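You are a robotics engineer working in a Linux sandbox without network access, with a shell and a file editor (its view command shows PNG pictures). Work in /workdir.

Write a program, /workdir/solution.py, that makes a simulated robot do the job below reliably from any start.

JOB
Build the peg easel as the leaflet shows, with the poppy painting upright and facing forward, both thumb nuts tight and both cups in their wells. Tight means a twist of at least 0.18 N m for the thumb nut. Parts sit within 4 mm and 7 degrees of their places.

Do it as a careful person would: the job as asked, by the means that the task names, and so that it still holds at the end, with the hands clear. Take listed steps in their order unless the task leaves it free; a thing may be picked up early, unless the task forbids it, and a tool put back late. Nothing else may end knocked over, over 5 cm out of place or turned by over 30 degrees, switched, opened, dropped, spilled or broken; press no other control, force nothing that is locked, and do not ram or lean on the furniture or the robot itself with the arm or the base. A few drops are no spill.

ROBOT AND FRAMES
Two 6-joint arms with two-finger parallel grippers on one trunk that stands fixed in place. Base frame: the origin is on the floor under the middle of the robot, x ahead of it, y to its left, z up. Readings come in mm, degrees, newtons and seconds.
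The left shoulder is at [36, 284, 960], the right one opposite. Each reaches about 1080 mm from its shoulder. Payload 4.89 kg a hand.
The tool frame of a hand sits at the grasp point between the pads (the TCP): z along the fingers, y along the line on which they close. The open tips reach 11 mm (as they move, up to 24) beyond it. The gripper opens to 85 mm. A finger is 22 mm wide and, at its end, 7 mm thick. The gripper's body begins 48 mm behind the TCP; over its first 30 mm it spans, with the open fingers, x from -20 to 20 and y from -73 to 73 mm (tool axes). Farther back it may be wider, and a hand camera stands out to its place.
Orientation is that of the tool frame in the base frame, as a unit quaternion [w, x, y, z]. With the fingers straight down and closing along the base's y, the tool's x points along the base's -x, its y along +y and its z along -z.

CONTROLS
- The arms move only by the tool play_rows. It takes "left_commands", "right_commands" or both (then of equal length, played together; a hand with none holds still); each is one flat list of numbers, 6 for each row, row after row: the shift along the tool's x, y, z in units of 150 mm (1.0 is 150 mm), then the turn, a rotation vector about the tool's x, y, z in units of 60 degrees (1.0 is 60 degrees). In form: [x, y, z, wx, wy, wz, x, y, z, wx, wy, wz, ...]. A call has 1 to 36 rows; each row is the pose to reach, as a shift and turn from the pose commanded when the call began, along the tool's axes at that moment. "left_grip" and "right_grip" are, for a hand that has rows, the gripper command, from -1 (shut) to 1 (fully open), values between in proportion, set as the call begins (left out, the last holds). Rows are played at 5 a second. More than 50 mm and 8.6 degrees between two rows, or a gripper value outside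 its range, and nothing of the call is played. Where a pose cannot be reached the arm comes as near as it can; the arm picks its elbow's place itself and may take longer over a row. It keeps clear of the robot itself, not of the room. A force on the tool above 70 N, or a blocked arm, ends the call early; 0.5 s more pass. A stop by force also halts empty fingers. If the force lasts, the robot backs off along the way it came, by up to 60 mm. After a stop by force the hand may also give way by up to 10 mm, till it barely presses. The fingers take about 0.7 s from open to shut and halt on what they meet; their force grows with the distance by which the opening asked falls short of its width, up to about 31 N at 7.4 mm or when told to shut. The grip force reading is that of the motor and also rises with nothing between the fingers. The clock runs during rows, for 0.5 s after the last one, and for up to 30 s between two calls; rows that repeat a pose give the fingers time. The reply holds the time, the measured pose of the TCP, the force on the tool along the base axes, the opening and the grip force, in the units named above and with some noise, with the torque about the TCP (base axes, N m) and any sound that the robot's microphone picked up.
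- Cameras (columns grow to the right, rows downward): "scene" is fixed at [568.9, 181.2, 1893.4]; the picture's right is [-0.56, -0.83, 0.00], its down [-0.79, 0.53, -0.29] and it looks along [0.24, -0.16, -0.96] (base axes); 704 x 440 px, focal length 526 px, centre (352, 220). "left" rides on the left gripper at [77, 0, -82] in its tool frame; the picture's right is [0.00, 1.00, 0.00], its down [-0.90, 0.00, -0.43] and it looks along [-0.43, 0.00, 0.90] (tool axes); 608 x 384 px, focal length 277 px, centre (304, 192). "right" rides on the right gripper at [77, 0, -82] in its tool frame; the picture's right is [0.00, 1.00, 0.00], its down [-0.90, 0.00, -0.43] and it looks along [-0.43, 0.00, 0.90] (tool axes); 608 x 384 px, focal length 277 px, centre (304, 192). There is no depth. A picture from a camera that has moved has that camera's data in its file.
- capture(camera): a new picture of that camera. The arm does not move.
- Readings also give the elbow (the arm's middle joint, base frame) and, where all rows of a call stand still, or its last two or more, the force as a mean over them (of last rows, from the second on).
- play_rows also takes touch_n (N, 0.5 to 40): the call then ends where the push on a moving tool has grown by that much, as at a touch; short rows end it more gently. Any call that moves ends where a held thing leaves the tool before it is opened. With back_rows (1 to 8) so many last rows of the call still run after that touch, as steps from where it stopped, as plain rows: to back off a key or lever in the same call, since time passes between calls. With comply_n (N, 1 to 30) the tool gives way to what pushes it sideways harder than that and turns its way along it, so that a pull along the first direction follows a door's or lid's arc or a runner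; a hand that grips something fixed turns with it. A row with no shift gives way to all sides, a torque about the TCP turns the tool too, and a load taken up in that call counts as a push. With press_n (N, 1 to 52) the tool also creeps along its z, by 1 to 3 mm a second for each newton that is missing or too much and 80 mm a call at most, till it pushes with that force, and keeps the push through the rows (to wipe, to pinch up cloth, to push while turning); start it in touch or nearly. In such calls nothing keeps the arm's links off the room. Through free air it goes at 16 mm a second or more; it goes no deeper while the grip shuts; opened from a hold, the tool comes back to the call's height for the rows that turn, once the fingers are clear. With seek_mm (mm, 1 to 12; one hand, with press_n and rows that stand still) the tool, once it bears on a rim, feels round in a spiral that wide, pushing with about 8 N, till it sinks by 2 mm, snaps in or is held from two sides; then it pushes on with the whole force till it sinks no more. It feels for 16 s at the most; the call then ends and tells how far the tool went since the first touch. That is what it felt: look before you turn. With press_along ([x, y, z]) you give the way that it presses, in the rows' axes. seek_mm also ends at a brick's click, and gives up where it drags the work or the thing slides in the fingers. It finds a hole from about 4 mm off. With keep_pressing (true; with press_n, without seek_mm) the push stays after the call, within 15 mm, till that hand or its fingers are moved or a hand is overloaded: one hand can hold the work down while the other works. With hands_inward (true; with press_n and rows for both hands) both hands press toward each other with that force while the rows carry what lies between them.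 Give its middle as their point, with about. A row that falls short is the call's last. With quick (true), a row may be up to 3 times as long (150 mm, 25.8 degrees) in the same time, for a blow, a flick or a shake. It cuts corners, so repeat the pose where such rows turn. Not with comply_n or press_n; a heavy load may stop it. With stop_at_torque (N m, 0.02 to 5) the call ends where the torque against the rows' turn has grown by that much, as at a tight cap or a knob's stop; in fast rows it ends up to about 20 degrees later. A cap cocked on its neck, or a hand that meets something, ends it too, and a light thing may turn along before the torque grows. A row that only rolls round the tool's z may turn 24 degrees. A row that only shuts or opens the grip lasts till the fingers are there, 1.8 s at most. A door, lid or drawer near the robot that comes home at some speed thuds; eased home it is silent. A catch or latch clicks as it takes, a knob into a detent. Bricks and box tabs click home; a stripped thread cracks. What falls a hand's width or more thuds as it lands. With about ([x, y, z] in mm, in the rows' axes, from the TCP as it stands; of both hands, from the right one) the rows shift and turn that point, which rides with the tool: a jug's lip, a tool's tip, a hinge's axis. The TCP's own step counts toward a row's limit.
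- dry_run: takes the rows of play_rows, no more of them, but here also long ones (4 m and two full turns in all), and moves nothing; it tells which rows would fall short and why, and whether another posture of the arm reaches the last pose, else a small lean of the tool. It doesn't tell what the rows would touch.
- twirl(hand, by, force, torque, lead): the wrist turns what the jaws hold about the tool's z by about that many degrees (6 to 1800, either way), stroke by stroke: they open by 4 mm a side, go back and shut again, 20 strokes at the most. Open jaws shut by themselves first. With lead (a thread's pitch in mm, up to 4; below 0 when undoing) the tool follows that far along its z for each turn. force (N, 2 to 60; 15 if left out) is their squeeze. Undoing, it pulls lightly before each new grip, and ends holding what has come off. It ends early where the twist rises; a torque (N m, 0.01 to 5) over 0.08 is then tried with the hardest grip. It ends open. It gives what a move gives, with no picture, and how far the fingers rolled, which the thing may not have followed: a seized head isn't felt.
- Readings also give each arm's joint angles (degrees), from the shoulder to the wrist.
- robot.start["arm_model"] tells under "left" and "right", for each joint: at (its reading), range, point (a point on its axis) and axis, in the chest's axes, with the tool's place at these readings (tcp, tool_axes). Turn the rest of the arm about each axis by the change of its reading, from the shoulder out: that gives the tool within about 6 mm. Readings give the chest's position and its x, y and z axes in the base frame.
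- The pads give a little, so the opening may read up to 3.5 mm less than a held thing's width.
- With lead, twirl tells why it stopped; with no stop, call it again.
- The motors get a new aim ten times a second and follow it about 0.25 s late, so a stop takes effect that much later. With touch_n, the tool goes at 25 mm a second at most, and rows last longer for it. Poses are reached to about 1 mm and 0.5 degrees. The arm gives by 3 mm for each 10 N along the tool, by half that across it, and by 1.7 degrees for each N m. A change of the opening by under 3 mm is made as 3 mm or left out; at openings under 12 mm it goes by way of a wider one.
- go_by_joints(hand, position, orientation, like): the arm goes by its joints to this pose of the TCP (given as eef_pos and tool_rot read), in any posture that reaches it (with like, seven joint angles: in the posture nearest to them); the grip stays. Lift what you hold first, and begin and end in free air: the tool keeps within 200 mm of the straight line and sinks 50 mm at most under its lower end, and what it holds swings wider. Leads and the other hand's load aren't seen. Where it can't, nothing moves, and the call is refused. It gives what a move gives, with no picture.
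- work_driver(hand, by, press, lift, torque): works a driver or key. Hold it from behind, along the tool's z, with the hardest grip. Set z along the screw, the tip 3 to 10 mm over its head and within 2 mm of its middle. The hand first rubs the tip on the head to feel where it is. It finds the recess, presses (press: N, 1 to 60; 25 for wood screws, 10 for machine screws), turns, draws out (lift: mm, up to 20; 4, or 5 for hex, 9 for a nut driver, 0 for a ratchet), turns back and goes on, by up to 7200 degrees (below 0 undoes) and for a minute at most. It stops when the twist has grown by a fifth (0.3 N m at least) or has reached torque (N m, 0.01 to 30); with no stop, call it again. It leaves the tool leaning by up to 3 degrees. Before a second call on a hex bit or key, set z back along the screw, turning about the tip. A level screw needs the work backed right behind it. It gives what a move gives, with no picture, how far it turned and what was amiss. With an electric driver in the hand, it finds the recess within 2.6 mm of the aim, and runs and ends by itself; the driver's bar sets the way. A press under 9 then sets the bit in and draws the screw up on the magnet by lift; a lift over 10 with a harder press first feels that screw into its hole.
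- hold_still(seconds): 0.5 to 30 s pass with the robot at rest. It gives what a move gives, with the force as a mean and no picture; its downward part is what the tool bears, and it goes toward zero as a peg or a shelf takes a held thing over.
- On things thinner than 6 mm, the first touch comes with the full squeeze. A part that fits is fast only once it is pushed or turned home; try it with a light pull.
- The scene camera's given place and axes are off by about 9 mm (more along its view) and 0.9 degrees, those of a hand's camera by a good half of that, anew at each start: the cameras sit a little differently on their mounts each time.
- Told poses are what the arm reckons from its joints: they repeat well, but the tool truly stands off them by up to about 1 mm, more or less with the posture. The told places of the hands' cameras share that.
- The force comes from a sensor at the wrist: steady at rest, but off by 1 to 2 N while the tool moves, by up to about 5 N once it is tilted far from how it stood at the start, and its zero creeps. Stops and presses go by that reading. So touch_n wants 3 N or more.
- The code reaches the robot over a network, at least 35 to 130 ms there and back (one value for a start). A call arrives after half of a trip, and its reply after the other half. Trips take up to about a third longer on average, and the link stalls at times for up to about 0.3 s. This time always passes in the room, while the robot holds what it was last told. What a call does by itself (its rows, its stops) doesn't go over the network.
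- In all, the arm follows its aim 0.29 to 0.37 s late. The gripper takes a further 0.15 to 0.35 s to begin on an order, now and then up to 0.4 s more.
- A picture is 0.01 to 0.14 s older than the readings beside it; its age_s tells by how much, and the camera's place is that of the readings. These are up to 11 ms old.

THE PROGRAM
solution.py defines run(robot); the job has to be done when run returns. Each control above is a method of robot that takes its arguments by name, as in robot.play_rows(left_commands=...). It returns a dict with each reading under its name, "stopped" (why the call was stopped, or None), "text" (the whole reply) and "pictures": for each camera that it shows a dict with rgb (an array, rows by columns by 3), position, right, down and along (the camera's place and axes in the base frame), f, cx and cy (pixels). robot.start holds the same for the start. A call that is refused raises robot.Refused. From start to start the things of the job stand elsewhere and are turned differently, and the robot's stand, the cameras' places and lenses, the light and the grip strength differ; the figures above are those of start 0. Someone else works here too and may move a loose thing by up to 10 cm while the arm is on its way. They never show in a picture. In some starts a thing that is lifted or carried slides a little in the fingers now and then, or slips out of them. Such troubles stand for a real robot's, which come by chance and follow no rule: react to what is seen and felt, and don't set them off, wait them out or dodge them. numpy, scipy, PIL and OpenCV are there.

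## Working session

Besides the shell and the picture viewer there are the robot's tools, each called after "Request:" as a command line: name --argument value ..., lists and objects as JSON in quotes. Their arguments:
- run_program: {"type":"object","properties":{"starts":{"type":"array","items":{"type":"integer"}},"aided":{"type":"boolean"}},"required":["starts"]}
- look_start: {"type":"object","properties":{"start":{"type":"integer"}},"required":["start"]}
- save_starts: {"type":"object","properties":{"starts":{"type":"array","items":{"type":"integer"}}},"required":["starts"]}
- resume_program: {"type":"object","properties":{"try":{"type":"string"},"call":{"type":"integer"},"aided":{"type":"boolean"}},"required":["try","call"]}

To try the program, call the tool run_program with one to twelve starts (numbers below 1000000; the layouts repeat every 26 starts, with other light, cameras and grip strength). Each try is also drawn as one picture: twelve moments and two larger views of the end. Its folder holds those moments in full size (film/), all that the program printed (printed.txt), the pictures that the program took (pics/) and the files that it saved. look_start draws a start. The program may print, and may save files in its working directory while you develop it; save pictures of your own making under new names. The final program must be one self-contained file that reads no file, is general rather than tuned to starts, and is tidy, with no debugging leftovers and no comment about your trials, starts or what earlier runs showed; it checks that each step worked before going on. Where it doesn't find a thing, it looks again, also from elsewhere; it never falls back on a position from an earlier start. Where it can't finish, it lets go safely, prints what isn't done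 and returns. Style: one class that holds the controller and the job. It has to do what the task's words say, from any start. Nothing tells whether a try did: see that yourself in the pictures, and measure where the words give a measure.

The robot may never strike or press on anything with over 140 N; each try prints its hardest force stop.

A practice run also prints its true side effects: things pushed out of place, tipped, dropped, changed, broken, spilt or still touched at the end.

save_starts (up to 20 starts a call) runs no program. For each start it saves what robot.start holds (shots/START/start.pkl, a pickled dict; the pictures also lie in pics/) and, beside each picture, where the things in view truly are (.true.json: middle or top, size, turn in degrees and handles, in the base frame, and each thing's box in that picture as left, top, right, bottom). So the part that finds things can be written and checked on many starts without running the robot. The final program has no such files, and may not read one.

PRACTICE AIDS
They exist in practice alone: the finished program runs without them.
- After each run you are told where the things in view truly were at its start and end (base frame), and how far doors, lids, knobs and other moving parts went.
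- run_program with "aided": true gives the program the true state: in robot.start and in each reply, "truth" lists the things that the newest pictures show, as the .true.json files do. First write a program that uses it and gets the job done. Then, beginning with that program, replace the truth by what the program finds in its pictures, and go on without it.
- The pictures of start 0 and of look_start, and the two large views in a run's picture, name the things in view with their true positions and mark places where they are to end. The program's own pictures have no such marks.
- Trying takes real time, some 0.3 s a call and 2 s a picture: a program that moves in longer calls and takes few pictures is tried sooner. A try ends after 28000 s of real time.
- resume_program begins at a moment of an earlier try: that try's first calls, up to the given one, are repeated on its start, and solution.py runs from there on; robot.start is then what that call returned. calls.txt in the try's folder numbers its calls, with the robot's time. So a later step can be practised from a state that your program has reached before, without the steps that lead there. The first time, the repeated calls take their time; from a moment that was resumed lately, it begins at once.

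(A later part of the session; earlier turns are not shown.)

```bash
cd /workdir; cat src/20_arm.py src/80_job.py
```

```text
class Setback(Exception):
    """A step did not work out."""


class EaselBuilder:
    def __init__(self, robot):
        self.robot = robot
        self.reading = dict(robot.start)
        self.random = np.random.default_rng(0)
        self.links = {side: self.measure_links(side) for side in SIDES}
        self.aim = {side: self.tool(side) for side in SIDES}
        self.mount = {side: np.eye(4) for side in SIDES}
        self.held = {side: None for side in SIDES}
        self.things, self.lost = [], []
        self.base = self.site = self.yaw = None
        self.doubt = 0
        self.tasks = self.leaflet()
        self.table = Record(height=740.0, near=None, far=None)

    # ------------------------------------------------------------ kinematics

    def measure_links(self, side):
        model = self.robot.start["arm_model"][side]
        point, across = np.array(model["point"], float), np.array(model["axis"][1], float)
        flat = point - np.outer(point @ across, across)
        down = np.array(model["tool_axes"][2], float)
        wrist = point[5] + unit(model["axis"][5]) * (unit(model["axis"][5]) @ (point[6] - point[5]))
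        return Record(root=point[0] + self.robot.start["chest position"], upper=length(flat[3] - flat[1]),
                      fore=length(flat[4] - flat[3]), offset=(wrist - point[0]) @ across,
                      wrist=length(wrist - point[5]), hand=(model["tcp"] - wrist) @ down,
                      limits=np.delete(np.array(model["range"], float), 2, axis=0))

    def solve_joints(self, side, poses):
        """Joint angles for tool poses, and how many mm of reach are to spare (negative: out of reach)."""
        arm, sign = self.links[side], SIDES[side]
        poses = np.asarray(poses)
        x, z = poses[..., :3, 0], poses[..., :3, 2]
        wrist = poses[..., :3, 3] - arm.hand * z - arm.root
        heading = np.arctan2(wrist[..., 1], wrist[..., 0])
        heading = heading - np.arcsin(np.clip(arm.offset / length(wrist[..., :2]), -1, 1))
        ahead = np.stack([np.cos(heading), np.sin(heading), 0 * heading], -1)
        across = np.cross(UP, ahead)
        link = unit(np.cross(z, across))
        end = wrist - arm.wrist * link
        out, up = (end * ahead).sum(-1), end[..., 2]
        span = np.hypot(out, up)
        elbow = np.arccos(np.clip((span ** 2 - arm.upper ** 2 - arm.fore ** 2) / (2 * arm.upper * arm.fore), -1, 1))
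        shoulder = np.arctan2(out, up) - np.arctan2(arm.fore * np.sin(elbow), arm.upper + arm.fore * np.cos(elbow))
        pitch = shoulder + elbow + np.pi / 2 - np.arctan2((link * ahead).sum(-1), link[..., 2])
        swing = np.arccos(np.clip(-sign * (z * across).sum(-1), -1, 1))
        roll = -sign * np.arctan2((np.cross(x, link) * z).sum(-1), -(link * x).sum(-1))
        joints = np.degrees(np.stack([-sign * heading, shoulder, elbow, pitch, swing, roll], -1))
        joints[..., 3] = (joints[..., 3] + 75) % 360 - 75
        allowed = ((joints > arm.limits[:, 0] + 2.5) & (joints < arm.limits[:, 1] - 2.5)).all(-1)
        allowed &= (np.sin(swing) > 0.4) & (joints[..., 3] > 25) & (joints[..., 2] < 145)
        return joints, np.where(allowed, arm.upper + arm.fore - span - 3, -99.0)

    def skeleton(self, side, joints):
        """The tool's poses at these joint angles, and the ends of the arm's links."""
        arm, sign = self.links[side], SIDES[side]
        heading, shoulder, elbow, pitch, swing, roll = np.radians(joints).T[..., None]
        ahead = np.cos(heading) * [1, 0, 0] - sign * np.sin(heading) * [0, 1, 0]
        across = np.cos(heading) * [0, 1, 0] + sign * np.sin(heading) * [1, 0, 0]
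        upper, fore, link, normal = (np.sin(a) * ahead + np.cos(a) * UP for a in (
            shoulder, shoulder + elbow, shoulder + elbow - pitch + np.pi / 2, shoulder + elbow - pitch + np.pi))
        bend = arm.root + arm.upper * upper
        end = bend + arm.fore * fore
        knuckle = end + arm.offset * across
        z = np.sin(swing) * normal - sign * np.cos(swing) * across
        out = np.cos(swing) * normal + sign * np.sin(swing) * across
        x, y = -np.cos(roll) * link - np.sin(roll) * out, sign * (np.cos(roll) * out - np.sin(roll) * link)
        poses = np.tile(EYE, z.shape[:-1] + (1, 1))
        poses[..., :3, :] = np.stack([x, y, z, knuckle + arm.wrist * link + arm.hand * z], -1)
        return poses, np.stack([arm.root + 0 * bend, bend, end, knuckle, knuckle + arm.wrist * link], -2)

    def arm_balls(self, side, pose):
        """Balls that fill the arm behind the hand."""
        ends = self.skeleton(side, self.solve_joints(side, pose)[0])[1]
        return np.c_[ARM_BALLS[:, :5] @ ends, ARM_BALLS[:, 5]]

    # ------------------------------------------------------------ readings and calls

    def tool(self, side):
        pose = shift(*self.reading[side + "_eef_pos"])
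        pose[:3, :3] = Rotation.from_quat(np.roll(self.reading[side + "_tool_rot"], -1)).as_matrix()
        return pose

    def gap(self, side):
        return float(np.clip(self.reading[side + "_finger_gap"], 0, 85))

    def force(self, side):
        return np.array(self.reading[side + "_force"], float)

    def call(self, control, **arguments):
        try:
            reply = getattr(self.robot, control)(**arguments)
        except self.robot.Refused as refusal:
            raise Setback(f"{control} was refused: {refusal}") from None
        self.reading.update(reply)
        for side, thing in self.held.items():
            if thing:
                thing.pose = self.tool(side) @ thing.grip
        return reply

    def play(self, side, poses, gap=None, **options):
        """Plays tool poses as rows, in as many calls as it takes; tells why it stopped, if it did."""
        poses = list(poses)
        if gap is not None:
            options[side + "_grip"] = float(np.clip(gap / 42.5 - 1, -1, 1))
        while poses:
            rows = np.array([untwist(inverse(self.aim[side]) @ pose) for pose in poses[:36]])
            too_far = np.flatnonzero(length(rows[:, 3:]) > 100)
            rows = rows[:too_far[0]] if len(too_far) else rows
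            commands = (rows / [150, 150, 150, 60, 60, 60]).ravel().tolist()
            reply = self.call("play_rows", **{side + "_commands": commands}, **options)
            self.aim[side], poses = poses[len(rows) - 1], poses[len(rows):]
            short = "out of reach" in reply["text"] and max(apart(self.tool(side), self.aim[side])) > 2
            if reply["stopped"] or short or "press_n" in options or "comply_n" in options:
                self.aim[side] = self.tool(side)
            if reply["stopped"]:
                return reply["stopped"]
            if short:
                raise Setback(f"the {side} hand fell short of its goal")
        return None

    def line(self, side, goal, step=25.0, **options):
        """Moves the tool straight to goal, by step mm a row."""
        self.make_way(side, [goal])
        start = self.aim[side]
        way = untwist(inverse(start) @ goal)
        count = int(np.ceil(max(length(way[:3]) / step, length(way[3:]) / min(step / 3, 6), 0.5)))
        return self.play(side, [start @ twist(way * (k + 1) / count) for k in range(count)], **options)

    def ease(self, side, free):
        """Takes the push off a tool that has given way under it; free is the force that it read without a push."""
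        tool = self.tool(side)
        push = (self.force(side) - free) @ tool[:3, :3]
        self.aim[side] = tool
        if length(push) > 4:
            self.aim[side] = tool @ shift(*-push * COMPLIANCE)
            self.play(side, [tool] * 2)
            self.aim[side] = self.tool(side)

    def set_gap(self, side, gap):
        if gap == 0 or abs(gap - self.gap(side)) > 3:
            self.play(side, [self.aim[side]] * 2, gap)

    # ------------------------------------------------------------ clearance and free moves

    def body(self, side, pose, gap, load=None):
        """Balls that fill an arm with its tool at pose, and points of its load (a model and its grip)."""
        hand = hand_balls(round(gap))
        balls = [np.c_[carry(pose, hand[:, :3]), hand[:, 3]], self.arm_balls(side, pose)]
        if load:
            balls.append(dots(carry(pose @ load[1], load[0])))
        return np.vstack(balls)

    def load(self, side):
        thing = self.held[side]
        return thing and (carry(inverse(thing.pose), self.cloud(thing)), thing.grip)

    def family(self, thing):
        """A thing with all that is mounted on it."""
        return [thing] + [t for t in self.things if t.seat is not None and thing.model is BASE]

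    def cloud(self, thing):
        return np.vstack([carry(self.where(t), t.model.cloud) for t in self.family(thing)])

    def where(self, thing):
        return thing.pose if thing.seat is None else self.base.pose @ thing.seat

    def room(self, balls, without=(), ground=1):
        """The least distance of balls from the things, the leaflet and (times ground) the table and its boards."""
        centres, radii = balls[:, :3], balls[:, 3]
        height = centres[:, 2] - self.table.height
        before = np.maximum(self.table.near - centres[:, 0], 0) if self.table.near else 0
        least = ground * (np.where(before > 0, np.hypot(np.maximum(height, 0), before), height) - radii).min()
        if self.table.far:
            behind = (self.table.far + 0.55 * height - centres[:, 0]) * 0.87 - radii
            least = min(least, np.maximum(behind, height - 290 - radii).min())
        return self.room_among(balls, without, least, ground)

    def room_among(self, balls, without, least=50.0, ground=1):
        """The least distance of balls from the things, if it is under least."""
        centres, radii = balls[:, :3], balls[:, 3]
        for thing in self.things:
            if any(thing is t for t in without):
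                continue
            pose = self.where(thing)
            near = length(centres - carry(pose, thing.model.middle)) - radii - thing.model.radius < least
            if near.any():
                for place, half, is_rod in thing.model.solids:
                    gap = (distances(centres[near], pose @ place, half, is_rod) - radii[near]).min()
                    least = min(least, gap * (ground if thing.model is BOARD else 1))
        return least

    def other_arm(self, side, pose=None):
        """Balls for the other arm and its load, where it is or with its tool at pose."""
        other = OTHER[side]
        balls = self.body(other, self.aim[other] if pose is None else pose, self.gap(other), self.load(other))
        return balls[(balls[:, 3] > 10) | (np.arange(len(balls)) % 4 == 0)]

    def between(self, balls, other):
        """The least distance between the balls of two arms, less the berth that the robot gives to its big links."""
        some = balls[(balls[:, 3] > 10) | (np.arange(len(balls)) % 4 == 0)]
        mine, its = (radii + np.clip(2 * (radii - 42), 0, 30) for radii in (some[:, 3], other[:, 3]))
        return (length(some[:, None, :3] - other[:, :3]) - mine[:, None] - its).min()

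    def free_room(self, side, pose, other, gap=None):
        """The clearance of an arm and what it holds from everything else."""
        balls = self.body(side, pose, self.gap(side) if gap is None else gap, self.load(side))
        return min(self.between(balls, other) - 15, self.room(balls, self.family(self.held[side]) if self.held[side] else ()))

    def arm_room(self, side, poses):
        """How far an arm stays from the other one with its tool at these poses."""
        other = self.other_arm(side)
        return min(self.between(self.body(side, pose, self.gap(side), self.load(side)), other) for pose in poses)

    def make_way(self, side, poses):
        """Sends the other arm aside if this one would come too near to it at one of these poses."""
        if self.arm_room(side, poses) < 10 and not self.park(OTHER[side]) and self.arm_room(side, poses) < 0:
            raise Setback("the arms block each other")

    def joint_leg(self, side, a, b, step):
        """Tool poses from joints a to joints b, easing in and out."""
        rough = self.skeleton(side, np.linspace(a, b, 9))[0]
        shifts = length(np.diff(rough[:, :3, 3], axis=0))
        turns = np.degrees(np.arccos(np.clip(((rough[1:, :3, :3] * rough[:-1, :3, :3]).sum((1, 2)) - 1) / 2, -1, 1)))
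        count = int(np.ceil(8 * max(shifts.max() / step, turns.max() / min(step / 5, 7), 1 / 8)))
        speeds = np.r_[0.35, 0.7, np.ones(count - 1), 0.7, 0.35]
        return self.skeleton(side, a + np.outer(np.cumsum(speeds) / speeds.sum(), b - a))[0]

    def corners(self, side, start, goal):
        """Poses by way of which the tool might get round what stands between start and goal."""
        a, b = self.solve_joints(side, [start, goal])[0]
        poses = [shift(z=h) @ pose @ shift(x, 0, -z) for pose in (start, goal)
                 for x, z, h in ((0, 45, 0), (0, 100, 0), (0, 90, 80), (50, 70, 0))]
        middles = list(self.skeleton(side, np.linspace(a, b, 5)[1:-1])[0])
        rests = [self.rest_pose(side) @ turn("z", roll) for roll in (0, 90, -90)]
        for pose in [start, goal] + middles + rests:
            inward = unit((self.links[side].root - pose[:3, 3]) * [1, 1, 0])
            moves = (50, 0), (120, 0), (200, 0), (280, 0), (110, 70), (200, 70), (290, 70), (260, 160), (40, 150)
            poses += [shift(*h * UP + d * inward) @ pose for h, d in moves]
        return poses

    def route(self, side, goal, margin=6):
        """Joint angles of the corners of a clear way to goal, or None. A load stays low and over the table if it can."""
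        start, other, thing = self.aim[side], self.other_arm(side), self.held[side]
        ends = [self.free_room(side, pose, other) for pose in (start, goal)]
        if self.solve_joints(side, goal)[1] < 0 or ends[1] < 0:
            return None

        def is_clear(pose):
            gone = length(pose[:3, 3] - [start[:3, 3], goal[:3, 3]])
            wanted = min(margin, *(0.8 * np.minimum(ends, 15) - 1 + margin / 130 * gone + 0.2 * np.minimum(ends, 0)))
            return self.free_room(side, pose, other) >= wanted

        def is_open(a, b):
            poses = self.joint_leg(side, a, b, 22)
            return all(is_clear(poses[k]) for k in sorted(range(len(poses)), key=lambda k: -((k + 1) & -(k + 1))))

        joints = self.solve_joints(side, [start, goal])[0]
        if is_open(*joints):
            return joints
        poses = self.corners(side, start, goal)
        poses = [start, goal] + [p for p, spare in zip(poses, self.solve_joints(side, poses)[1]) if spare > 0 and is_clear(p)]
        joints = self.solve_joints(side, poses)[0]
        costs = length((joints[:, None] - joints) * [1, 1, 0.6, 0.4, 0.4, 0.3]) + 4
        if thing:
            x, _, z = np.array([carry(pose @ thing.grip, thing.model.middle) for pose in poses]).T
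            costs += np.clip(self.table.near + 50 - x, 0, 60) + 0.03 * (z - self.table.height)
        tried = set()
        while len(tried) < 300:
            before = dijkstra(costs, indices=0, return_predecessors=True)[1]
            if before[1] < 0:
                return None
            way = [1]
            while way[0]:
                way.insert(0, before[way[0]])
            for leg in [leg for leg in zip(way, way[1:]) if leg not in tried]:
                tried.add(leg)
                if not is_open(*joints[list(leg)]):
                    costs[leg] = np.inf
                    break
            else:
                return joints[way]
        return None

    def travel(self, side, goal, gap=None):
        """Takes the tool to goal by a clear way, sending the other arm aside if need be."""
        if gap is not None and gap < self.gap(side):
            self.set_gap(side, gap)
        for margin, aside in ((20, False), (20, not self.held[OTHER[side]]), (6, False), (6, True)):
            if aside:
                self.park_other(side)
            way = self.route(side, goal, margin)
            if way is not None:
                break
        else:
            raise Setback(f"no clear way for the {side} hand")
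        self.follow(side, way)
        if gap is not None:
            self.set_gap(side, gap)

    def follow(self, side, way):
        """Moves an arm through the corners of a route."""
        for a, b in zip(way, way[1:]):
            stopped = self.play(side, self.joint_leg(side, a, b, 28 if self.held[side] else 42))
            if stopped:
                raise Setback(f"the {side} arm was stopped: {stopped}")
            miss = apart(self.tool(side), self.aim[side])[0]
            if miss > 2:
                meant, self.aim[side] = self.aim[side], self.tool(side)
                if miss > 15 or self.line(side, meant, step=8):
                    raise Setback(f"the {side} hand fell short of its goal")

    def rest_pose(self, side):
        return shift(500, 470 * SIDES[side], self.table.height + 300) @ DOWN

    def park(self, side):
        """Takes an arm aside; tells whether it is there."""
        goal = self.rest_pose(side)
        if apart(self.aim[side], goal)[0] < 12:
            return True
        for margin in (20, 6):
            way = self.route(side, goal, margin)
            if way is not None:
                self.follow(side, way)
                return True
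        return False

    def park_other(self, side):
        """Takes the other arm aside, and this one first if it is in the way."""
        if not self.park(OTHER[side]) and not (self.park(side) and self.park(OTHER[side])):
            raise Setback("the arms block each other")

    # ------------------------------------------------------------ the job

    def task(self, model, seat, entry, tight=None, play=0.4, mouths=((0, 0, 0),), hosts=(), way=-MAST[:3, 2],
             slants=STEEP):
        """A part's seat on the base and how it gets there.

        The part goes along way; entry and tight tell how far before the seat it first meets the easel and where its
        mouths (points of the part) have to be right within play. hosts are the sides of the uprights that take it.
        """
        return Record(model=model, seat=seat, entry=entry, tight=tight or entry, play=play, hosts=hosts, way=way,
                      mouths=np.array(mouths, float), slants=slants, depths=(2, 16) if slants is LEVEL else (2,),
                      yaw=-90 if model is UPRIGHT or model is PEG else 90, twin=EYE, part=None, fast=False, done=False)

    def leaflet(self):
        """The tasks in the order of the leaflet."""
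        feet, both = MAST @ shift(z=-SOCKET_DEPTH), (-1, 1)

        def pair(y, z):
            return [(-60, y, z), (60, y, z)]

        return ([self.task(UPRIGHT, feet @ shift(-60 * sign), SOCKET_DEPTH) for sign in both]
                + [self.task(PEG, feet @ shift(-60 * sign, -8, 56) @ turn("x", 90), 26, mouths=[(0, 0, -26)],
                             hosts=[-sign], way=MAST[:3, 1]) for sign in both]
                + [self.task(LEDGE, feet @ shift(0, -11, 63.5), 206.5, 176.5, 0.5, pair(11, 0), both, slants=LEVEL),
                   self.task(PAINTING, feet @ shift(0, -17, 83.5), 15, 10, 0.7, pair(0, 0)),
                   self.task(HOLDER, feet @ shift(0, -11, 204.5), 65.5, 26.5, 0.6, pair(11, 9), both, slants=LEVEL),
                   self.task(RAIL, feet @ shift(z=240), 30, 30, 0.6, pair(0, 0), both, slants=LEVEL)]
                + [self.task(NUT, feet @ shift(60 * sign, 0, 256), 14, hosts=[sign], slants=LEVEL) for sign in both]
                + [self.task(CUP, shift(45 * sign, -78.5, 20), 10, way=-UP) for sign in both])

    def stand(self, task):
        """Where the base is worked on: between the boards, near the table's edge and away from the next long part.

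        With its front away from the robot, it is turned a little so that the nearer arm gets round to the wells.
        """
        x, y = self.table.near + 118, np.mean([board.pose[1, 3] for board in self.all_of(BOARD)])
        yaw = task.yaw + 1.5 * np.degrees(np.arctan2(y, x)) * (task.yaw > 0)
        aside = 25 * np.sign(y - self.middle(self.all_of(UPRIGHT if task.yaw < 0 else LEDGE)[0])[1])
        points, places = carry(inverse(self.base.pose), self.cloud(self.base)), []
        for ahead, left in product(range(0, 60, 10), range(-40, 41, 4)):
            pose = shift(x + ahead, y + left, self.table.height) @ turn("z", yaw)
            room = self.room_among(dots(carry(pose, points)), self.family(self.base), 10)
            places.append((2 * ahead + abs(left - aside) - 20 * room, len(places), pose))
        return min(places)[2]

    def let_go(self, task, keep):
        """Frees the hands, unless keep lets one hold on to its part."""
        for side in SIDES:
            thing, self.aim[side] = self.held[side], self.tool(side)
            if not thing:
                continue
            if thing is self.base:
                flat = frame(np.r_[thing.pose[:2, 3], self.table.height], UP, thing.pose[:3, 1] * [1, 1, 0])
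                if self.still_holds(side):
                    self.set_down(side, flat)
                else:
                    self.draw_back(side, thing.width + 12)
                thing.pose = flat
            elif self.still_holds(side):
                self.withdraw(side, task)
                if not keep:
                    self.put_away(side)
            else:
                height, misses = self.offsets(task, thing.pose)
                if height < task.entry + 30 and length(misses).max() < 8:
                    self.release(side, task, 0.0)
                else:
                    self.lose(thing)
                self.draw_back(side, thing.width + 12)

    def recover(self, task, keep):
        """After a setback: frees the hands and looks where things are."""
        self.let_go(task, keep)
        for side in SIDES:
            if not self.held[side]:
                self.park(side)
        self.inspect(self.base, self.free_hand(self.base))
        while self.lost:
            self.find_again(self.lost[-1])
            self.lost.pop()

    def review(self):
        """Looks the easel over, and takes up again the tasks whose parts are no longer in place."""
        tasks = [task for task in self.tasks if task.done]
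        if not tasks:
            return
        points = self.cloud(self.base)[::6]
        pictures = [picture for side in SIDES for picture in self.look_at(side, points, 340, 1, (35, 50))]
        self.fit_easel(pictures)
        for task in tasks:
            thing = task.part
            shown = max([self.in_sight(p, carry(self.where(thing), thing.model.cloud), thing).mean() for p in pictures] + [0])
            if shown > 0.5 and self.likeness(pictures, thing) < 0.6 * thing.model.enough:
                task.done = bool(self.examine(task)) and self.is_home(task)

    def do(self, task):
        """Sets the base right for a task and mounts its part, unless an earlier task turns out to need doing again."""
        if self.site is None or apart(self.base.pose, self.site)[0] > 35 or task.yaw != self.yaw:
            self.set_base(task)
        if self.next_task() is task:
            self.install(task)
            task.done = True

    def set_base(self, task):
        self.let_go(task, keep=False)
        self.move_base(self.stand(task))
        self.site, self.yaw = self.base.pose, task.yaw
        self.review()

    def next_task(self):
        """The first task that is open, unless other kinds of parts have been built over its place."""
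        tasks = self.tasks[[task.done for task in self.tasks].index(False):] if self.undone() else []
        return tasks[0] if tasks and all(t.model is tasks[0].model for t in tasks if t.done) else None

    def undone(self):
        return [task.model.name for task in self.tasks if not task.done]

    def persist(self, step, task):
        """Does a step, and does it again after each setback."""
        for attempt in range(8):
            try:
                self.doubt = min(max(attempt - 1, 0), 3)
                if attempt:
                    self.recover(task, keep=attempt % 2)
                return step(task)
            except Setback as setback:
                print(f"Setback: {setback}.")
        raise Setback("too many setbacks")

    def build(self):
        self.take_stock()
        for _ in range(2 * len(self.tasks)):
            task = self.next_task()
            if task is None:
                break
            self.persist(self.do, task)
            if not self.undone():
                self.persist(lambda _: self.review(), task)

    def run(self):
        for step in (self.build, lambda: self.let_go(self.next_task(), keep=False), *(lambda s=s: self.park(s) for s in SIDES)):
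            try:
                step()
            except Setback as setback:
                print(f"Cannot go on: {setback}.")
        print("Not done: " + ", ".join(self.undone()) if self.undone() else "The easel is built.")


def run(robot):
    EaselBuilder(robot).run()
```

```bash
cd /workdir; cat src/60_plan.py src/70_hand.py; cat dev/trace.py dev/tx.py
```

```text
    # ------------------------------------------------------------ choosing grasps

    def strain(self, side, poses, gap, without=(), brush=0.0):
        """The cost of the tool passing through poses: low with room and reach to spare, infinite without.

        After setbacks the costs are shaken, so that another way gets its turn.
        """
        joints, spare = self.solve_joints(side, poses)
        if spare.min() < 3 or np.abs(np.diff(joints, axis=0)).max() > 60:
            return np.inf
        least = 40.0
        for pose in poses:
            balls = self.body(side, pose, gap)
            balls[:, 3] += 4 * (balls[:, 3] > 12)
            least = min(least, self.room(balls, without, ground=6) + brush)
            if least < 1.2:
                return np.inf
        roll = np.abs(joints[:, 5]).max()
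        return 8 / least + 20 / (spare.min() + 5) + roll / 400 + max(roll - 155, 0) / 8 + self.doubt * self.random.random()

    def pick_options(self, side, thing, pose):
        """For each grasp that can take the thing at pose: its cost, the thing's pose as a twin, and the opening."""
        options, family = {}, self.family(thing)
        for index, grasp in enumerate(thing.model.grasps):
            tools = [(pose @ twin, pose @ twin @ grasp.pose) for twin in thing.model.twins]
            tools = [pair for pair in tools if pair[1][2, 2] < -0.5 and abs(pair[1][2, 1]) < 0.8]
            for place, tool in tools:
                path = [tool, tool @ shift(z=-20), tool @ shift(z=-60), shift(z=40) @ tool]
                for margin, brush, extra in ((14, 0, 0), (7, 0, 1), (6, 2.5, 6)):
                    cost = extra + 2 * (1 + tool[2, 2]) + 2 * abs(tool[2, 1]) + grasp.cost
                    if cost < options.get(index, [np.inf])[0]:
                        cost += self.strain(side, path, grasp.width + margin, family[:1], brush)
                        if cost < options.get(index, [np.inf])[0]:
                            options[index] = (cost, place, grasp.width + margin)
        return options

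    def seat_of(self, task, twin, height=0.0):
        """A part's pose on the base, height mm short of its seat, as the uprights that take it really stand."""
        pose = shift(*-height * task.way) @ task.seat @ twin
        hosts = [t for t in self.all_of(UPRIGHT) if t.seat is not None and np.sign(t.seat[0, 3]) in task.hosts]
        if not hosts:
            return pose
        top = UPRIGHT.cloud[UPRIGHT.cloud[:, 2] > 170]
        meant, real = (np.vstack([carry(getattr(t, key), top) for t in hosts]) for key in ("meant", "seat"))
        rotation = Rotation.align_vectors(real - real.mean(0), meant - meant.mean(0))[0]
        return shift(*real.mean(0)) @ spin(rotation.as_rotvec(degrees=True)) @ shift(*-meant.mean(0)) @ pose

    def approach(self, task, twin, grip, height):
        """The tool pose that holds a part height mm short of its seat."""
        return self.base.pose @ self.seat_of(task, twin, height) @ inverse(grip)

    def stop_short(self, task, grip, width):
        """How far from its seat a part comes to a stop: a nut at its thread, a peg where the fingertips would touch."""
        if task.model is not PEG:
            return THREAD_LENGTH * (task.model is NUT)
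        corners = carry(inverse(grip), [[x, 0, tip(width)] for x in (-11, 11)])
        return max(0.0, 2 - corners[:, 2].min())

    def seat_option(self, side, thing, task, grip, width):
        """The cost of mounting a part that is held with this grip, and the twin of its seat that is easiest."""
        short = self.stop_short(task, grip, width)
        heights = np.linspace(short * (task.model is PEG), task.entry + 25, 3 + int(task.entry / 40))
        best = (np.inf, None)
        if short > 13 or task.model is NUT and angle(grip[:3, 2], -UP) > 8:
            return best
        for twin in task.model.twins:
            path = [self.approach(task, twin, grip, height) for height in heights]
            if path[0][2, 2] < 0.1:
                cost = self.strain(side, [path[0] @ shift(z=-45)] + path, width + 10, [thing])
                best = min(best, (cost, twin), key=lambda option: option[0])
        return best

    def seat_costs(self, thing, task):
        return {side: [self.seat_option(side, thing, task, inverse(grasp.pose), grasp.width)[0]
                       for grasp in thing.model.grasps] for side in SIDES}

    def choose(self, thing, pose, follow_costs):
        """The cheapest way to take a thing at pose, given what each grasp costs afterwards; None if there is none."""
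        plans = [Record(cost=cost + follow_costs[side][index], side=side, grasp=thing.model.grasps[index], pose=place,
                        opening=opening)
                 for side in SIDES if min(follow_costs[side]) < np.inf
                 for index, (cost, place, opening) in self.pick_options(side, thing, pose).items()]
        return min((plan for plan in plans if plan.cost < np.inf), key=lambda plan: plan.cost, default=None)

    def free_places(self, thing, rest, toward):
        """Poses in which a thing would rest clear of everything else; roomy ones with y near toward come first."""
        model, places, boards = thing.model, [], self.all_of(BOARD)
        window = (self.table.near + 50, -495), (self.table.near + 300, 500)
        for (x, y), yaw in product(np.dstack(self.grid(window, 45)).reshape(-1, 2),
                                   range(0, 360, 360 if model.round and abs(rest[2, 2]) > 0.99 else 45)):
            pose = shift(x, y, self.table.height) @ turn("z", yaw) @ rest
            points = carry(pose, model.cloud[::2])
            over = np.min([np.max(np.abs(carry(inverse(b.pose), points)[:, :2]) - [150, 130], axis=1) for b in boards], 0)
            if points[:, 0].min() > self.table.near + 25 and (over.min() > 6 or over.max() < -12):
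                lift = BOARD_THICKNESS * (over.max() < 0)
                room = self.room_among(dots(points + lift * UP), [thing] + boards, 40)
                if room > 12:
                    remote = abs(x - self.table.near - 110) + 0.6 * abs(y - toward)
                    places.append((remote / 10 - room, len(places), shift(z=lift) @ pose))
        return [place[2] for place in sorted(places)]

    def choose_detour(self, thing, seat_costs):
        """A way to take a thing and a place to lay it that lead on to a grasp that can mount it; None if there is none."""
        model = thing.model
        now = {side: self.pick_options(side, thing, thing.pose) for side in SIDES}
        useful = {(side, k) for side in SIDES for k, cost in enumerate(seat_costs[side]) if cost < np.inf}
        stops = [Record(place=place, options=None) for rest in model.lays for toward in (thing.pose[1, 3], 0)
                 for place in self.free_places(thing, rest, toward)[:24]]
        for _ in range(3 * any(now.values())):
            further = set()
            for stop in stops:
                stop.options = stop.options or {side: self.pick_options(side, thing, stop.place) for side in SIDES}
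                grasps = {(side, k) for side in SIDES for k in stop.options[side]}
                if grasps & useful:
                    further |= grasps
                    shared = [(now[side][k][0] + stop.options[side][k][0], side, k) for side, k in grasps if k in now[side]]
                    if shared:
                        cost, side, k = min(shared)
                        return Record(cost=cost, side=side, grasp=model.grasps[k], pose=now[side][k][1],
                                      opening=now[side][k][2], place=stop.options[side][k][1])
            useful |= further
        return None

    def choose_carry(self, goal):
        """A hand, a grasp and a low way by which the base gets to goal; None if there is none."""
        base, plans = self.base, []
        family = self.family(base)
        points = carry(inverse(base.pose), self.cloud(base))
        rotation = untwist(inverse(base.pose) @ goal)[5]
        ways = []
        for yaw in (rotation, rotation - 360 * np.sign(rotation))[:1 + (abs(rotation) > 150)]:
            for lift, early in product((14, 28, 48), (1, 0.5, 2)):
                steps = np.linspace(0, 1, 6 + int(abs(yaw) / 8))
                way = [shift(*(goal - base.pose)[:3, 3] * t ** early + lift * UP) @ base.pose @ turn("z", yaw * t)
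                       for t in steps]
                if min(self.room(dots(carry(pose, points)), family) for pose in way) > 6:
                    ways.append(way + [goal])
                    break
        for side, way in product(SIDES, ways):
            for index, (cost, _, opening) in self.pick_options(side, base, base.pose).items():
                grasp = BASE.grasps[index]
                path = [pose @ grasp.pose for pose in way] + [goal @ grasp.pose @ shift(z=-60)]
                start, base.pose = base.pose, goal
                cost += self.strain(side, path[-3:], opening, family[:1])
                base.pose = start
                cost += self.strain(side, path, opening, family)
                plans.append(Record(cost=cost, side=side, grasp=grasp, pose=base.pose, opening=opening, way=way))
        return min((plan for plan in plans if plan.cost < np.inf), key=lambda plan: plan.cost, default=None)

    # ------------------------------------------------------------ taking and setting down

    def still_holds(self, side):
        thing = self.held[side]
        return bool(thing) and max(thing.width - 6, 1) < self.gap(side) < thing.width + 4

    def check_hold(self, side):
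        if not self.still_holds(side):
            raise Setback(f"the {self.held[side].model.name} has left the fingers")

    def shows_depth(self, thing, pictures):
        """Whether the pictures tell how far a held thing is from its hand's camera; a cup mirrors too much for that."""
        return len(pictures) > 1 and thing.model is not CUP

    def grip_freedom(self, thing, pictures):
        free = self.shows_depth(thing, pictures) or not thing.model.round
        return self.freedom(thing, [3, 0.4, 2 if free else 0.15, 0.7, 5 if free else 1.5, 0.7], SIGHT)

    def fit_grip(self, side, pictures):
        """Fits how a thing sits in the fingers; the hand's own picture is the first."""
        thing = self.held[side]
        start, tries, deep = thing.grip, [], self.shows_depth(thing, pictures)
        trials = [(depth, 0) for depth in (0, 3, -3, 6, -6)] if deep else [(0, 0), (0, 8)]
        for attempt in range(len(trials) + 12):
            if attempt < len(trials):
                slide, slack = shift(z=trials[attempt][0]), trials[attempt][1]
            elif max(tries)[0] < thing.model.enough:
                slide = twist(self.random.normal(size=6) * [4, 0, 3 * deep, 0, 8, 0])
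            else:
                break
            thing.grip = SIGHT @ slide @ inverse(SIGHT) @ start
            self.fit(pictures, [self.grip_freedom(thing, pictures)], (5, 3, 2, 1.5), slack)
            tries.append((self.likeness(pictures, thing), attempt, thing.grip))
        likeness, _, thing.grip = max(tries)
        thing.pose = self.aim[side] @ thing.grip
        return likeness

    def measure_grip(self, side):
        self.check_hold(side)
        return self.fit_grip(side, [self.capture(side)])

    def grasp(self, thing, plan, pictures):
        """Closes the fingers on a loose thing, after a last look that it is still there."""
        side, grasp = plan.side, plan.grasp
        thing.pose = plan.pose
        if self.arm_room(side, [plan.pose @ grasp.pose]) < 90:
            self.park_other(side)
        self.travel(side, plan.pose @ grasp.pose @ shift(z=-60), gap=plan.opening)
        picture = self.capture(side)
        self.settle(pictures + [picture], thing)
        if self.likeness([picture], thing) < 0.6 * thing.model.enough:
            raise Setback(f"the {thing.model.name} is no longer where it was")
        tool = self.where(thing) @ grasp.pose
        self.line(side, tool @ shift(z=-26))
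        if self.line(side, tool, step=5, touch_n=6) and apart(self.tool(side), tool)[0] > 2.5:
            self.line(side, tool @ shift(z=-60))
            raise Setback(f"the fingers met something on their way to the {thing.model.name}")
        self.set_gap(side, 0)
        thing.grip, thing.width, self.held[side] = inverse(grasp.pose), grasp.width, thing
        if not self.still_holds(side):
            self.draw_back(side, plan.opening)
            raise Setback(f"the fingers missed the {thing.model.name}")
        thing.pose, thing.seat = self.aim[side] @ thing.grip, None

    def take(self, thing, plan, pictures):
        self.grasp(thing, plan, pictures)
        self.line(plan.side, shift(z=40) @ self.aim[plan.side], step=12)
        self.measure_grip(plan.side)

    def draw_back(self, side, opening):
        """Opens the fingers and draws them back."""
        self.held[side] = None
        if self.gap(side) < opening - 3:
            self.play(side, [self.aim[side]] * 5, min(opening, 85))
        if apart(self.tool(side), self.aim[side])[0] > 1.5:
            self.aim[side] = self.tool(side)
        for back in (50, 30):
            if self.solve_joints(side, self.aim[side] @ shift(z=-back))[1] > 0:
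                self.line(side, self.aim[side] @ shift(z=-back), step=12)
                break

    def set_down(self, side, place):
        """Lowers what a hand holds onto place till it touches, and lets go."""
        thing = self.held[side]
        self.line(side, shift(z=6) @ place @ inverse(thing.grip), step=12)
        self.line(side, shift(z=-3) @ place @ inverse(thing.grip), step=2, touch_n=4)
        self.draw_back(side, thing.width + 12)
        thing.pose = place

    def move_base(self, goal):
        """Lifts the base a little and carries it to goal."""
        base = self.base
        for _ in range(5):
            pictures = self.inspect(base, self.free_hand(base))
            distance, turned = apart(base.pose, goal)
            if distance < 10 and turned < 4:
                return
            plan = self.choose_carry(goal)
            if plan is None:
                raise Setback("the base cannot be carried to its place")
            self.park_other(plan.side)
            self.grasp(base, plan, pictures)
            for pose in plan.way[:1]:
                self.line(plan.side, pose @ plan.grasp.pose, step=8)
            if self.play(plan.side, [pose @ plan.grasp.pose for pose in plan.way[1:-1]]):
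                raise Setback("the base was stopped on its way")
            self.set_down(plan.side, goal)
        raise Setback("the base does not stay at its place")

    def lay_down(self, side, place):
        thing = self.held[side]
        self.travel(side, shift(z=40) @ place @ inverse(thing.grip))
        self.measure_grip(side)
        self.set_down(side, place)

    def put_away(self, side):
        """Lays what a hand holds at a free place: as it lies best, or else as it hangs."""
        thing = self.held[side]
        model = thing.model
        for rest in (model.rests[0], resting(DOWN @ thing.grip, model.cloud, model.middle)):
            places = self.free_places(thing, rest, thing.pose[1, 3])[:100]
            for place, twin in product(places, model.twins[::3] if model.round else model.twins):
                tool = place @ twin @ inverse(thing.grip)
                path = [tool, tool @ shift(z=-50), shift(z=40) @ tool]
                if tool[2, 2] < -0.5 and self.strain(side, path, thing.width + 12, [thing]) < np.inf:
                    return self.lay_down(side, place @ twin)
        raise Setback(f"there is no place to lay the {model.name}")

    def fetch(self, task):
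        """Takes a part for task in a grasp that can mount it, laying it down anew first if need be; gives the hand."""
        for _ in range(6):
            things = [t for t in self.loose() if t.model is task.model]
            costs = self.seat_costs(things[0], task)
            plans = [self.choose(t, t.pose, costs) for t in things]
            thing, plan = min(zip(things, plans), key=lambda pair: pair[1].cost if pair[1] else np.inf)
            pictures = self.inspect(thing, plan.side if plan else self.free_hand(thing))
            costs = self.seat_costs(thing, task)
            plan = self.choose(thing, thing.pose, costs)
            if plan:
                self.take(thing, plan, pictures)
                return plan.side
            plan = self.choose_detour(thing, costs)
            if plan is None:
                raise Setback(f"no grasp can take the {thing.model.name}")
            self.take(thing, plan, pictures)
            self.lay_down(plan.side, plan.place)
        raise Setback(f"the {task.model.name} cannot be brought into a fit grasp")


# ======== development tracer
import pickle, time, os, traceback
np.set_printoptions(precision=2, suppress=True, linewidth=200)
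COUNT = [0, 0]
KEEP = []; T0 = time.time()
def log(*a):
    with open('log.txt', 'a') as f: print(f"[{COUNT[0]}]", *a, file=f)
_print = print
def print(*a, **k):
    if not k: log('PRINT', *a)
    _print(*a, **k)
_call = EaselBuilder.call
def call(self, control, **k):
    COUNT[0] += 1
    r = _call(self, control, **k)
    if control == 'capture': COUNT[1] += 1
    extra = {a: (np.round(v, 2).tolist() if not isinstance(v, (str, bool)) else v) for a, v in k.items() if 'commands' not in a and a != 'camera'}
    side = 'left' if 'left_commands' in k or k.get('hand') == 'left' else 'right'
    sound = [l for l in r['text'].split('\n') if 'sound' in l.lower() or 'heard' in l.lower()]
    if control != 'capture' and control != 'hold_still' and (r.get('stopped') or sound or any('grip' not in a for a in extra) or extra.get(side + '_grip') == -1):
        log('   ', side[0], control if control != 'play_rows' else '', extra, 'pos', np.array(self.reading[side + '_eef_pos']), 'F', np.array(self.reading[side + '_force']), 'T', np.array(self.reading[side + '_torque']),
            'gap', self.reading[side + '_finger_gap'], (r.get('stopped') or '').replace('the force on the tool changed by as much as was asked','TOUCH').split('; the commanded')[0][:250], *sound, {a: v for a, v in r.items() if not a.startswith(('left_', 'right_', 'chest', 'pictures', 'truth', 'text', 'stopped', 'left j', 'right j')) and a != 't'} or '')
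    return r
EaselBuilder.call = call
def wrap(name, before=None, after=None):
    f = getattr(EaselBuilder, name)
    def g(self, *a, **k):
        if before: before(self, *a, **k)
        try: r = f(self, *a, **k)
        except Setback as e:
            if not getattr(e, 'told', 0): e.told = 1; log('SETBACK in', name, ':', e)
            raise
        if after: after(self, r, *a, **k)
        return r
    setattr(EaselBuilder, name, g)
def overlay(b, p, things, scale=2):
    o = cv2.resize(p.rgb, None, fx=scale, fy=scale, interpolation=cv2.INTER_CUBIC)
    for t in things:
        m = b.match(p, t, 2.5)
        if m:
            for u, n, f, w in zip(m.pixels, m.normals, m.offsets, m.weights):
                cv2.circle(o, tuple(np.int32((u - n * f + .5) * scale)), 1, (0, 0, 255) if abs(f) < 1 and w > .3 else (255, 0, 255), -1)
    return o
def snap(b, pics, things, tag):
    if pics: cv2.imwrite(f'o{COUNT[0]:04d}_{tag}.jpg', np.hstack([overlay(b, p, things) for p in pics[:3]])[..., ::-1], [1, 85])
def slim(pics): return [Record(**{**vars(p), 'layers': {}}) for p in pics]
def state(b): return {k: v for k, v in vars(b).items() if k != 'robot'}
ALL_MODELS = [BASE, UPRIGHT, LEDGE, HOLDER, RAIL, PAINTING, PEG, NUT, CUP, BLOCK, BOARD, RACK]
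class Pk(pickle.Pickler):
    def persistent_id(self, o): return next((m.name for m in ALL_MODELS if m is o), None)
class Un(pickle.Unpickler):
    def persistent_load(self, n): return next(m for m in ALL_MODELS if m.name == n)
def checkpoint(b, tag, extra=None):
    with open(f'c{COUNT[0]:04d}_{tag}.pkl', 'wb') as f: Pk(f).dump((state(b), COUNT[0], extra))
def restore(b, path):
    st, COUNT[0], extra = Un(open(path, 'rb')).load(); vars(b).update(st); return extra
def yaw_of(T): return np.degrees(np.arctan2(T[1, 0], T[0, 0]))
def told(b, t): return f"{t.model.name} {b.middle(t)} yaw {yaw_of(b.where(t)):.1f} tilt {angle(b.where(t)[:3, 2], UP):.1f}"
wrap('take_stock', after=lambda b, r: (log('stock', b.table, [untwist(b.mount[s]) for s in SIDES]), checkpoint(b, 'stock')))
wrap('inspect', after=lambda b, r, t, s: (log('inspect', s, told(b, t), 'like', round(b.likeness(r, t), 2), len(r)), snap(b, r, [t], 'inspect_' + t.model.name)))
wrap('find_again', before=lambda b, t: log('FIND AGAIN', told(b, t)), after=lambda b, r, t: log('  found', told(b, t)))
wrap('grasp', before=lambda b, t, p, pics: log('grasp', p.side, t.model.name, 'cost', round(p.cost, 1), 'open', p.opening, 'tip', carry(p.grasp.pose, [0, 0, tip(p.grasp.width)]), 'z', p.grasp.pose[:3, 2], 'x', p.grasp.pose[:3, 0], 'DETOUR' * hasattr(p, 'place')))
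_cap = EaselBuilder.capture
def capture(self, side):
    p = _cap(self, side); KEEP.append(p); del KEEP[:-4]; return p
EaselBuilder.capture = capture
G0 = {}
wrap('measure_grip', before=lambda b, s: G0.update(g=b.held[s].grip), after=lambda b, r, s: (log('  grip', 'like', round(r, 2), 'change', untwist(shift(z=-12) @ b.held[s].grip @ inverse(G0['g']) @ shift(z=12))), snap(b, KEEP[-1:], [b.held[s]], 'grip')))
def fe0(b, pics, part=None):
    G0.update(g=part and (part.grip if part.seat is None else part.seat), b=b.base.pose)
    if KEEP_FITS and (part or not any(b.held.values())): checkpoint(b, 'fit', (slim(pics), part))
def fe1(b, r, pics, part=None):
    if part is None and any(b.held.values()): return
    ups = [t for t in b.all_of(UPRIGHT) if t.seat is not None]; h = [part] if part else []
    ch = '' if not part else untwist(shift(z=-12) @ part.grip @ inverse(G0['g']) @ shift(z=12)) if part.seat is None else untwist(inverse(part.meant) @ part.seat)
    log('  fit base', untwist(inverse(G0['b']) @ b.base.pose), 'part', ch, 'like', np.array([[b.likeness([p], t) for p in pics] for t in [b.base] + h]).ravel(),
        'tops', *[(inverse(MAST)[:3, :3] @ (carry(t.seat, [0, 0, 240]) - carry(t.meant, [0, 0, 240]))).round(1) for t in ups])
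    snap(b, pics, b.family(b.base) + h, 'fit')
KEEP_FITS = False
wrap('fit_easel', fe0, fe1)
for n in ('travel', 'fetch', 'bring', 'move_base', 'align'): wrap(n)
def tr(b, *names):
    for t in b.reading.get('truth', []):
        if any(n in t['name'] for n in names) and 'board' not in t['name'] and 'leaflet' not in t['name']: log('    TRUE', t['name'], t['centre'], t['yaw'], t['tilt'], 'on mast', carry(inverse(b.base.pose @ MAST @ shift(z=-SOCKET_DEPTH)), t['centre']).round(1))

wrap('fit_grip', before=lambda b, s, P: G0.update(g2=b.held[s].grip), after=lambda b, r, s, P: len(P) > 1 and log('  grip2', 'like', round(r, 2), 'change', untwist(shift(z=-12) @ b.held[s].grip @ inverse(G0['g2']) @ shift(z=12))))
def pl1(b, r, side, poses, gap=None, **k):
    if not r and not k and apart(b.tool(side), b.aim[side])[0] > 3: log('  SHORT', side, b.aim[side][:3, 3], apart(b.tool(side), b.aim[side]), *[l for l in b.reading['text'].split('\n') if 'row ' in l])
wrap('play', after=pl1)

def al1(b, r, side, task):
    log('  aligned', untwist(inverse(b.base.pose @ b.seat_of(task, task.twin, task.tight + 4)) @ b.held[side].pose))
wrap('align', after=al1)
wrap('advance', after=lambda b, r, side, task, *a, **k: log('  left', round(b.height_left(side, task), 1)))
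wrap('enter', after=lambda b, r, side, task, feel: log('  entered', r, round(b.height_left(side, task), 1)))
def ex1(b, r, task):
    if r:
        h, m = b.offsets(task, b.where(task.part))
        log('EXAMINED', task.model.name, 'like', round(b.likeness(r, task.part), 2), 'height', round(h, 1), 'miss', length(m).round(1), 'lean', round(angle(task.part.seat[:3, 2], task.part.meant[:3, 2]), 1), 'HOME' if b.is_home(task) else 'not home'); snap(b, r, b.family(b.base), 'examine')
    else: log('EXAMINED', task.model.name, 'GONE'); snap(b, KEEP[-3:], b.family(b.base), 'examine')
    tr(b, task.model.name)
wrap('examine', after=ex1)
wrap('install', before=lambda b, task: (log('=== install', task.model.name, 't', b.reading['t'], 'real', round(time.time() - T0)), checkpoint(b, 'install')))
wrap('move_base', before=lambda b, goal: (log('=== move base'), checkpoint(b, 'move')))
wrap('recover', before=lambda b, task, keep: checkpoint(b, 'recover'))
for n in ('observe', 'put_away', 'lay_down', 'take_hold_again', 'tighten', 'check_hold'): wrap(n)

wrap('survey', before=lambda b, jitter: log('survey; known', [t.model.name for t in b.things]))
wrap('review', before=lambda b: log('review'), after=lambda b, r: (log('reviewed', [t.done for t in b.tasks]), snap(b, KEEP[-2:], b.family(b.base), 'review')))
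wrap('run', after=lambda b, r: log('END t', b.reading['t'], 'real', round(time.time() - T0), 'pics', COUNT[1]))
def pegs(b):
    M = inverse(b.base.pose @ MAST @ shift(z=-SOCKET_DEPTH))
    return [carry(M, t['centre']).round(1).tolist() for t in b.reading.get('truth', []) if t['name'] == 'easel peg']
def st1(b, r, side, goal, gap, sink=0, **k):
    T = np.array(b.reading[side + '_torque']) @ b.aim[side][:3, :3]
    if gap > 30: log('     back t', b.reading['t'], 'j', b.reading[side + '_joint angles'][6])
    else: log('     stroke t', b.reading['t'], 'j', b.reading[side + '_joint angles'][6], 'Tz', round(T[2], 3), 'other F', b.force(OTHER[side]))
wrap('stroke', after=st1)
wrap('choose_hands', after=lambda b, p, t: log('  hands', p.side, p.end, round(p.cost, 1), p.grasp.pose[:3, 2], p.grasp.pose[:3, 0]))
wrap('tighten', after=lambda b, r, t, p: log('  tightened', t.fast, 't', b.reading['t']))
wrap('capture', after=lambda b, r, s: b.tasks[7].done and pegs(b) and log('     pegs', b.reading['t'], pegs(b)))

def wake(robot, path):
    b = EaselBuilder(robot); reading = b.reading; restore(b, path); b.reading = reading; b.doubt = 0
    b.aim = {s: b.tool(s) for s in SIDES}
    return b
def truths(b):
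    T = {}
    for t in b.reading.get('truth', []): T.setdefault(t['name'], []).append(t)
    return T
def probe(b, side, tag=''):
    p = b.capture(side); b.fit_easel([p]) if 0 else 0
    T = truths(b); out = []
    M = inverse(b.base.pose @ MAST @ shift(z=-SOCKET_DEPTH))
    for n in ('easel peg', 'easel upright', 'canvas ledge', 'easel base', 'thumb nut'):
        for t in sorted(T.get(n, []), key=lambda t: t['centre'][1]):
            c = carry(M, t['centre'])
            if abs(c[0]) < 100: out.append(f"{n.split()[-1][:3]} {c.round(1)} {t['yaw']:.0f}/{t['tilt']}")
    log('PROBE', tag, ' | '.join(out)); return p
def prep():
    pass
```

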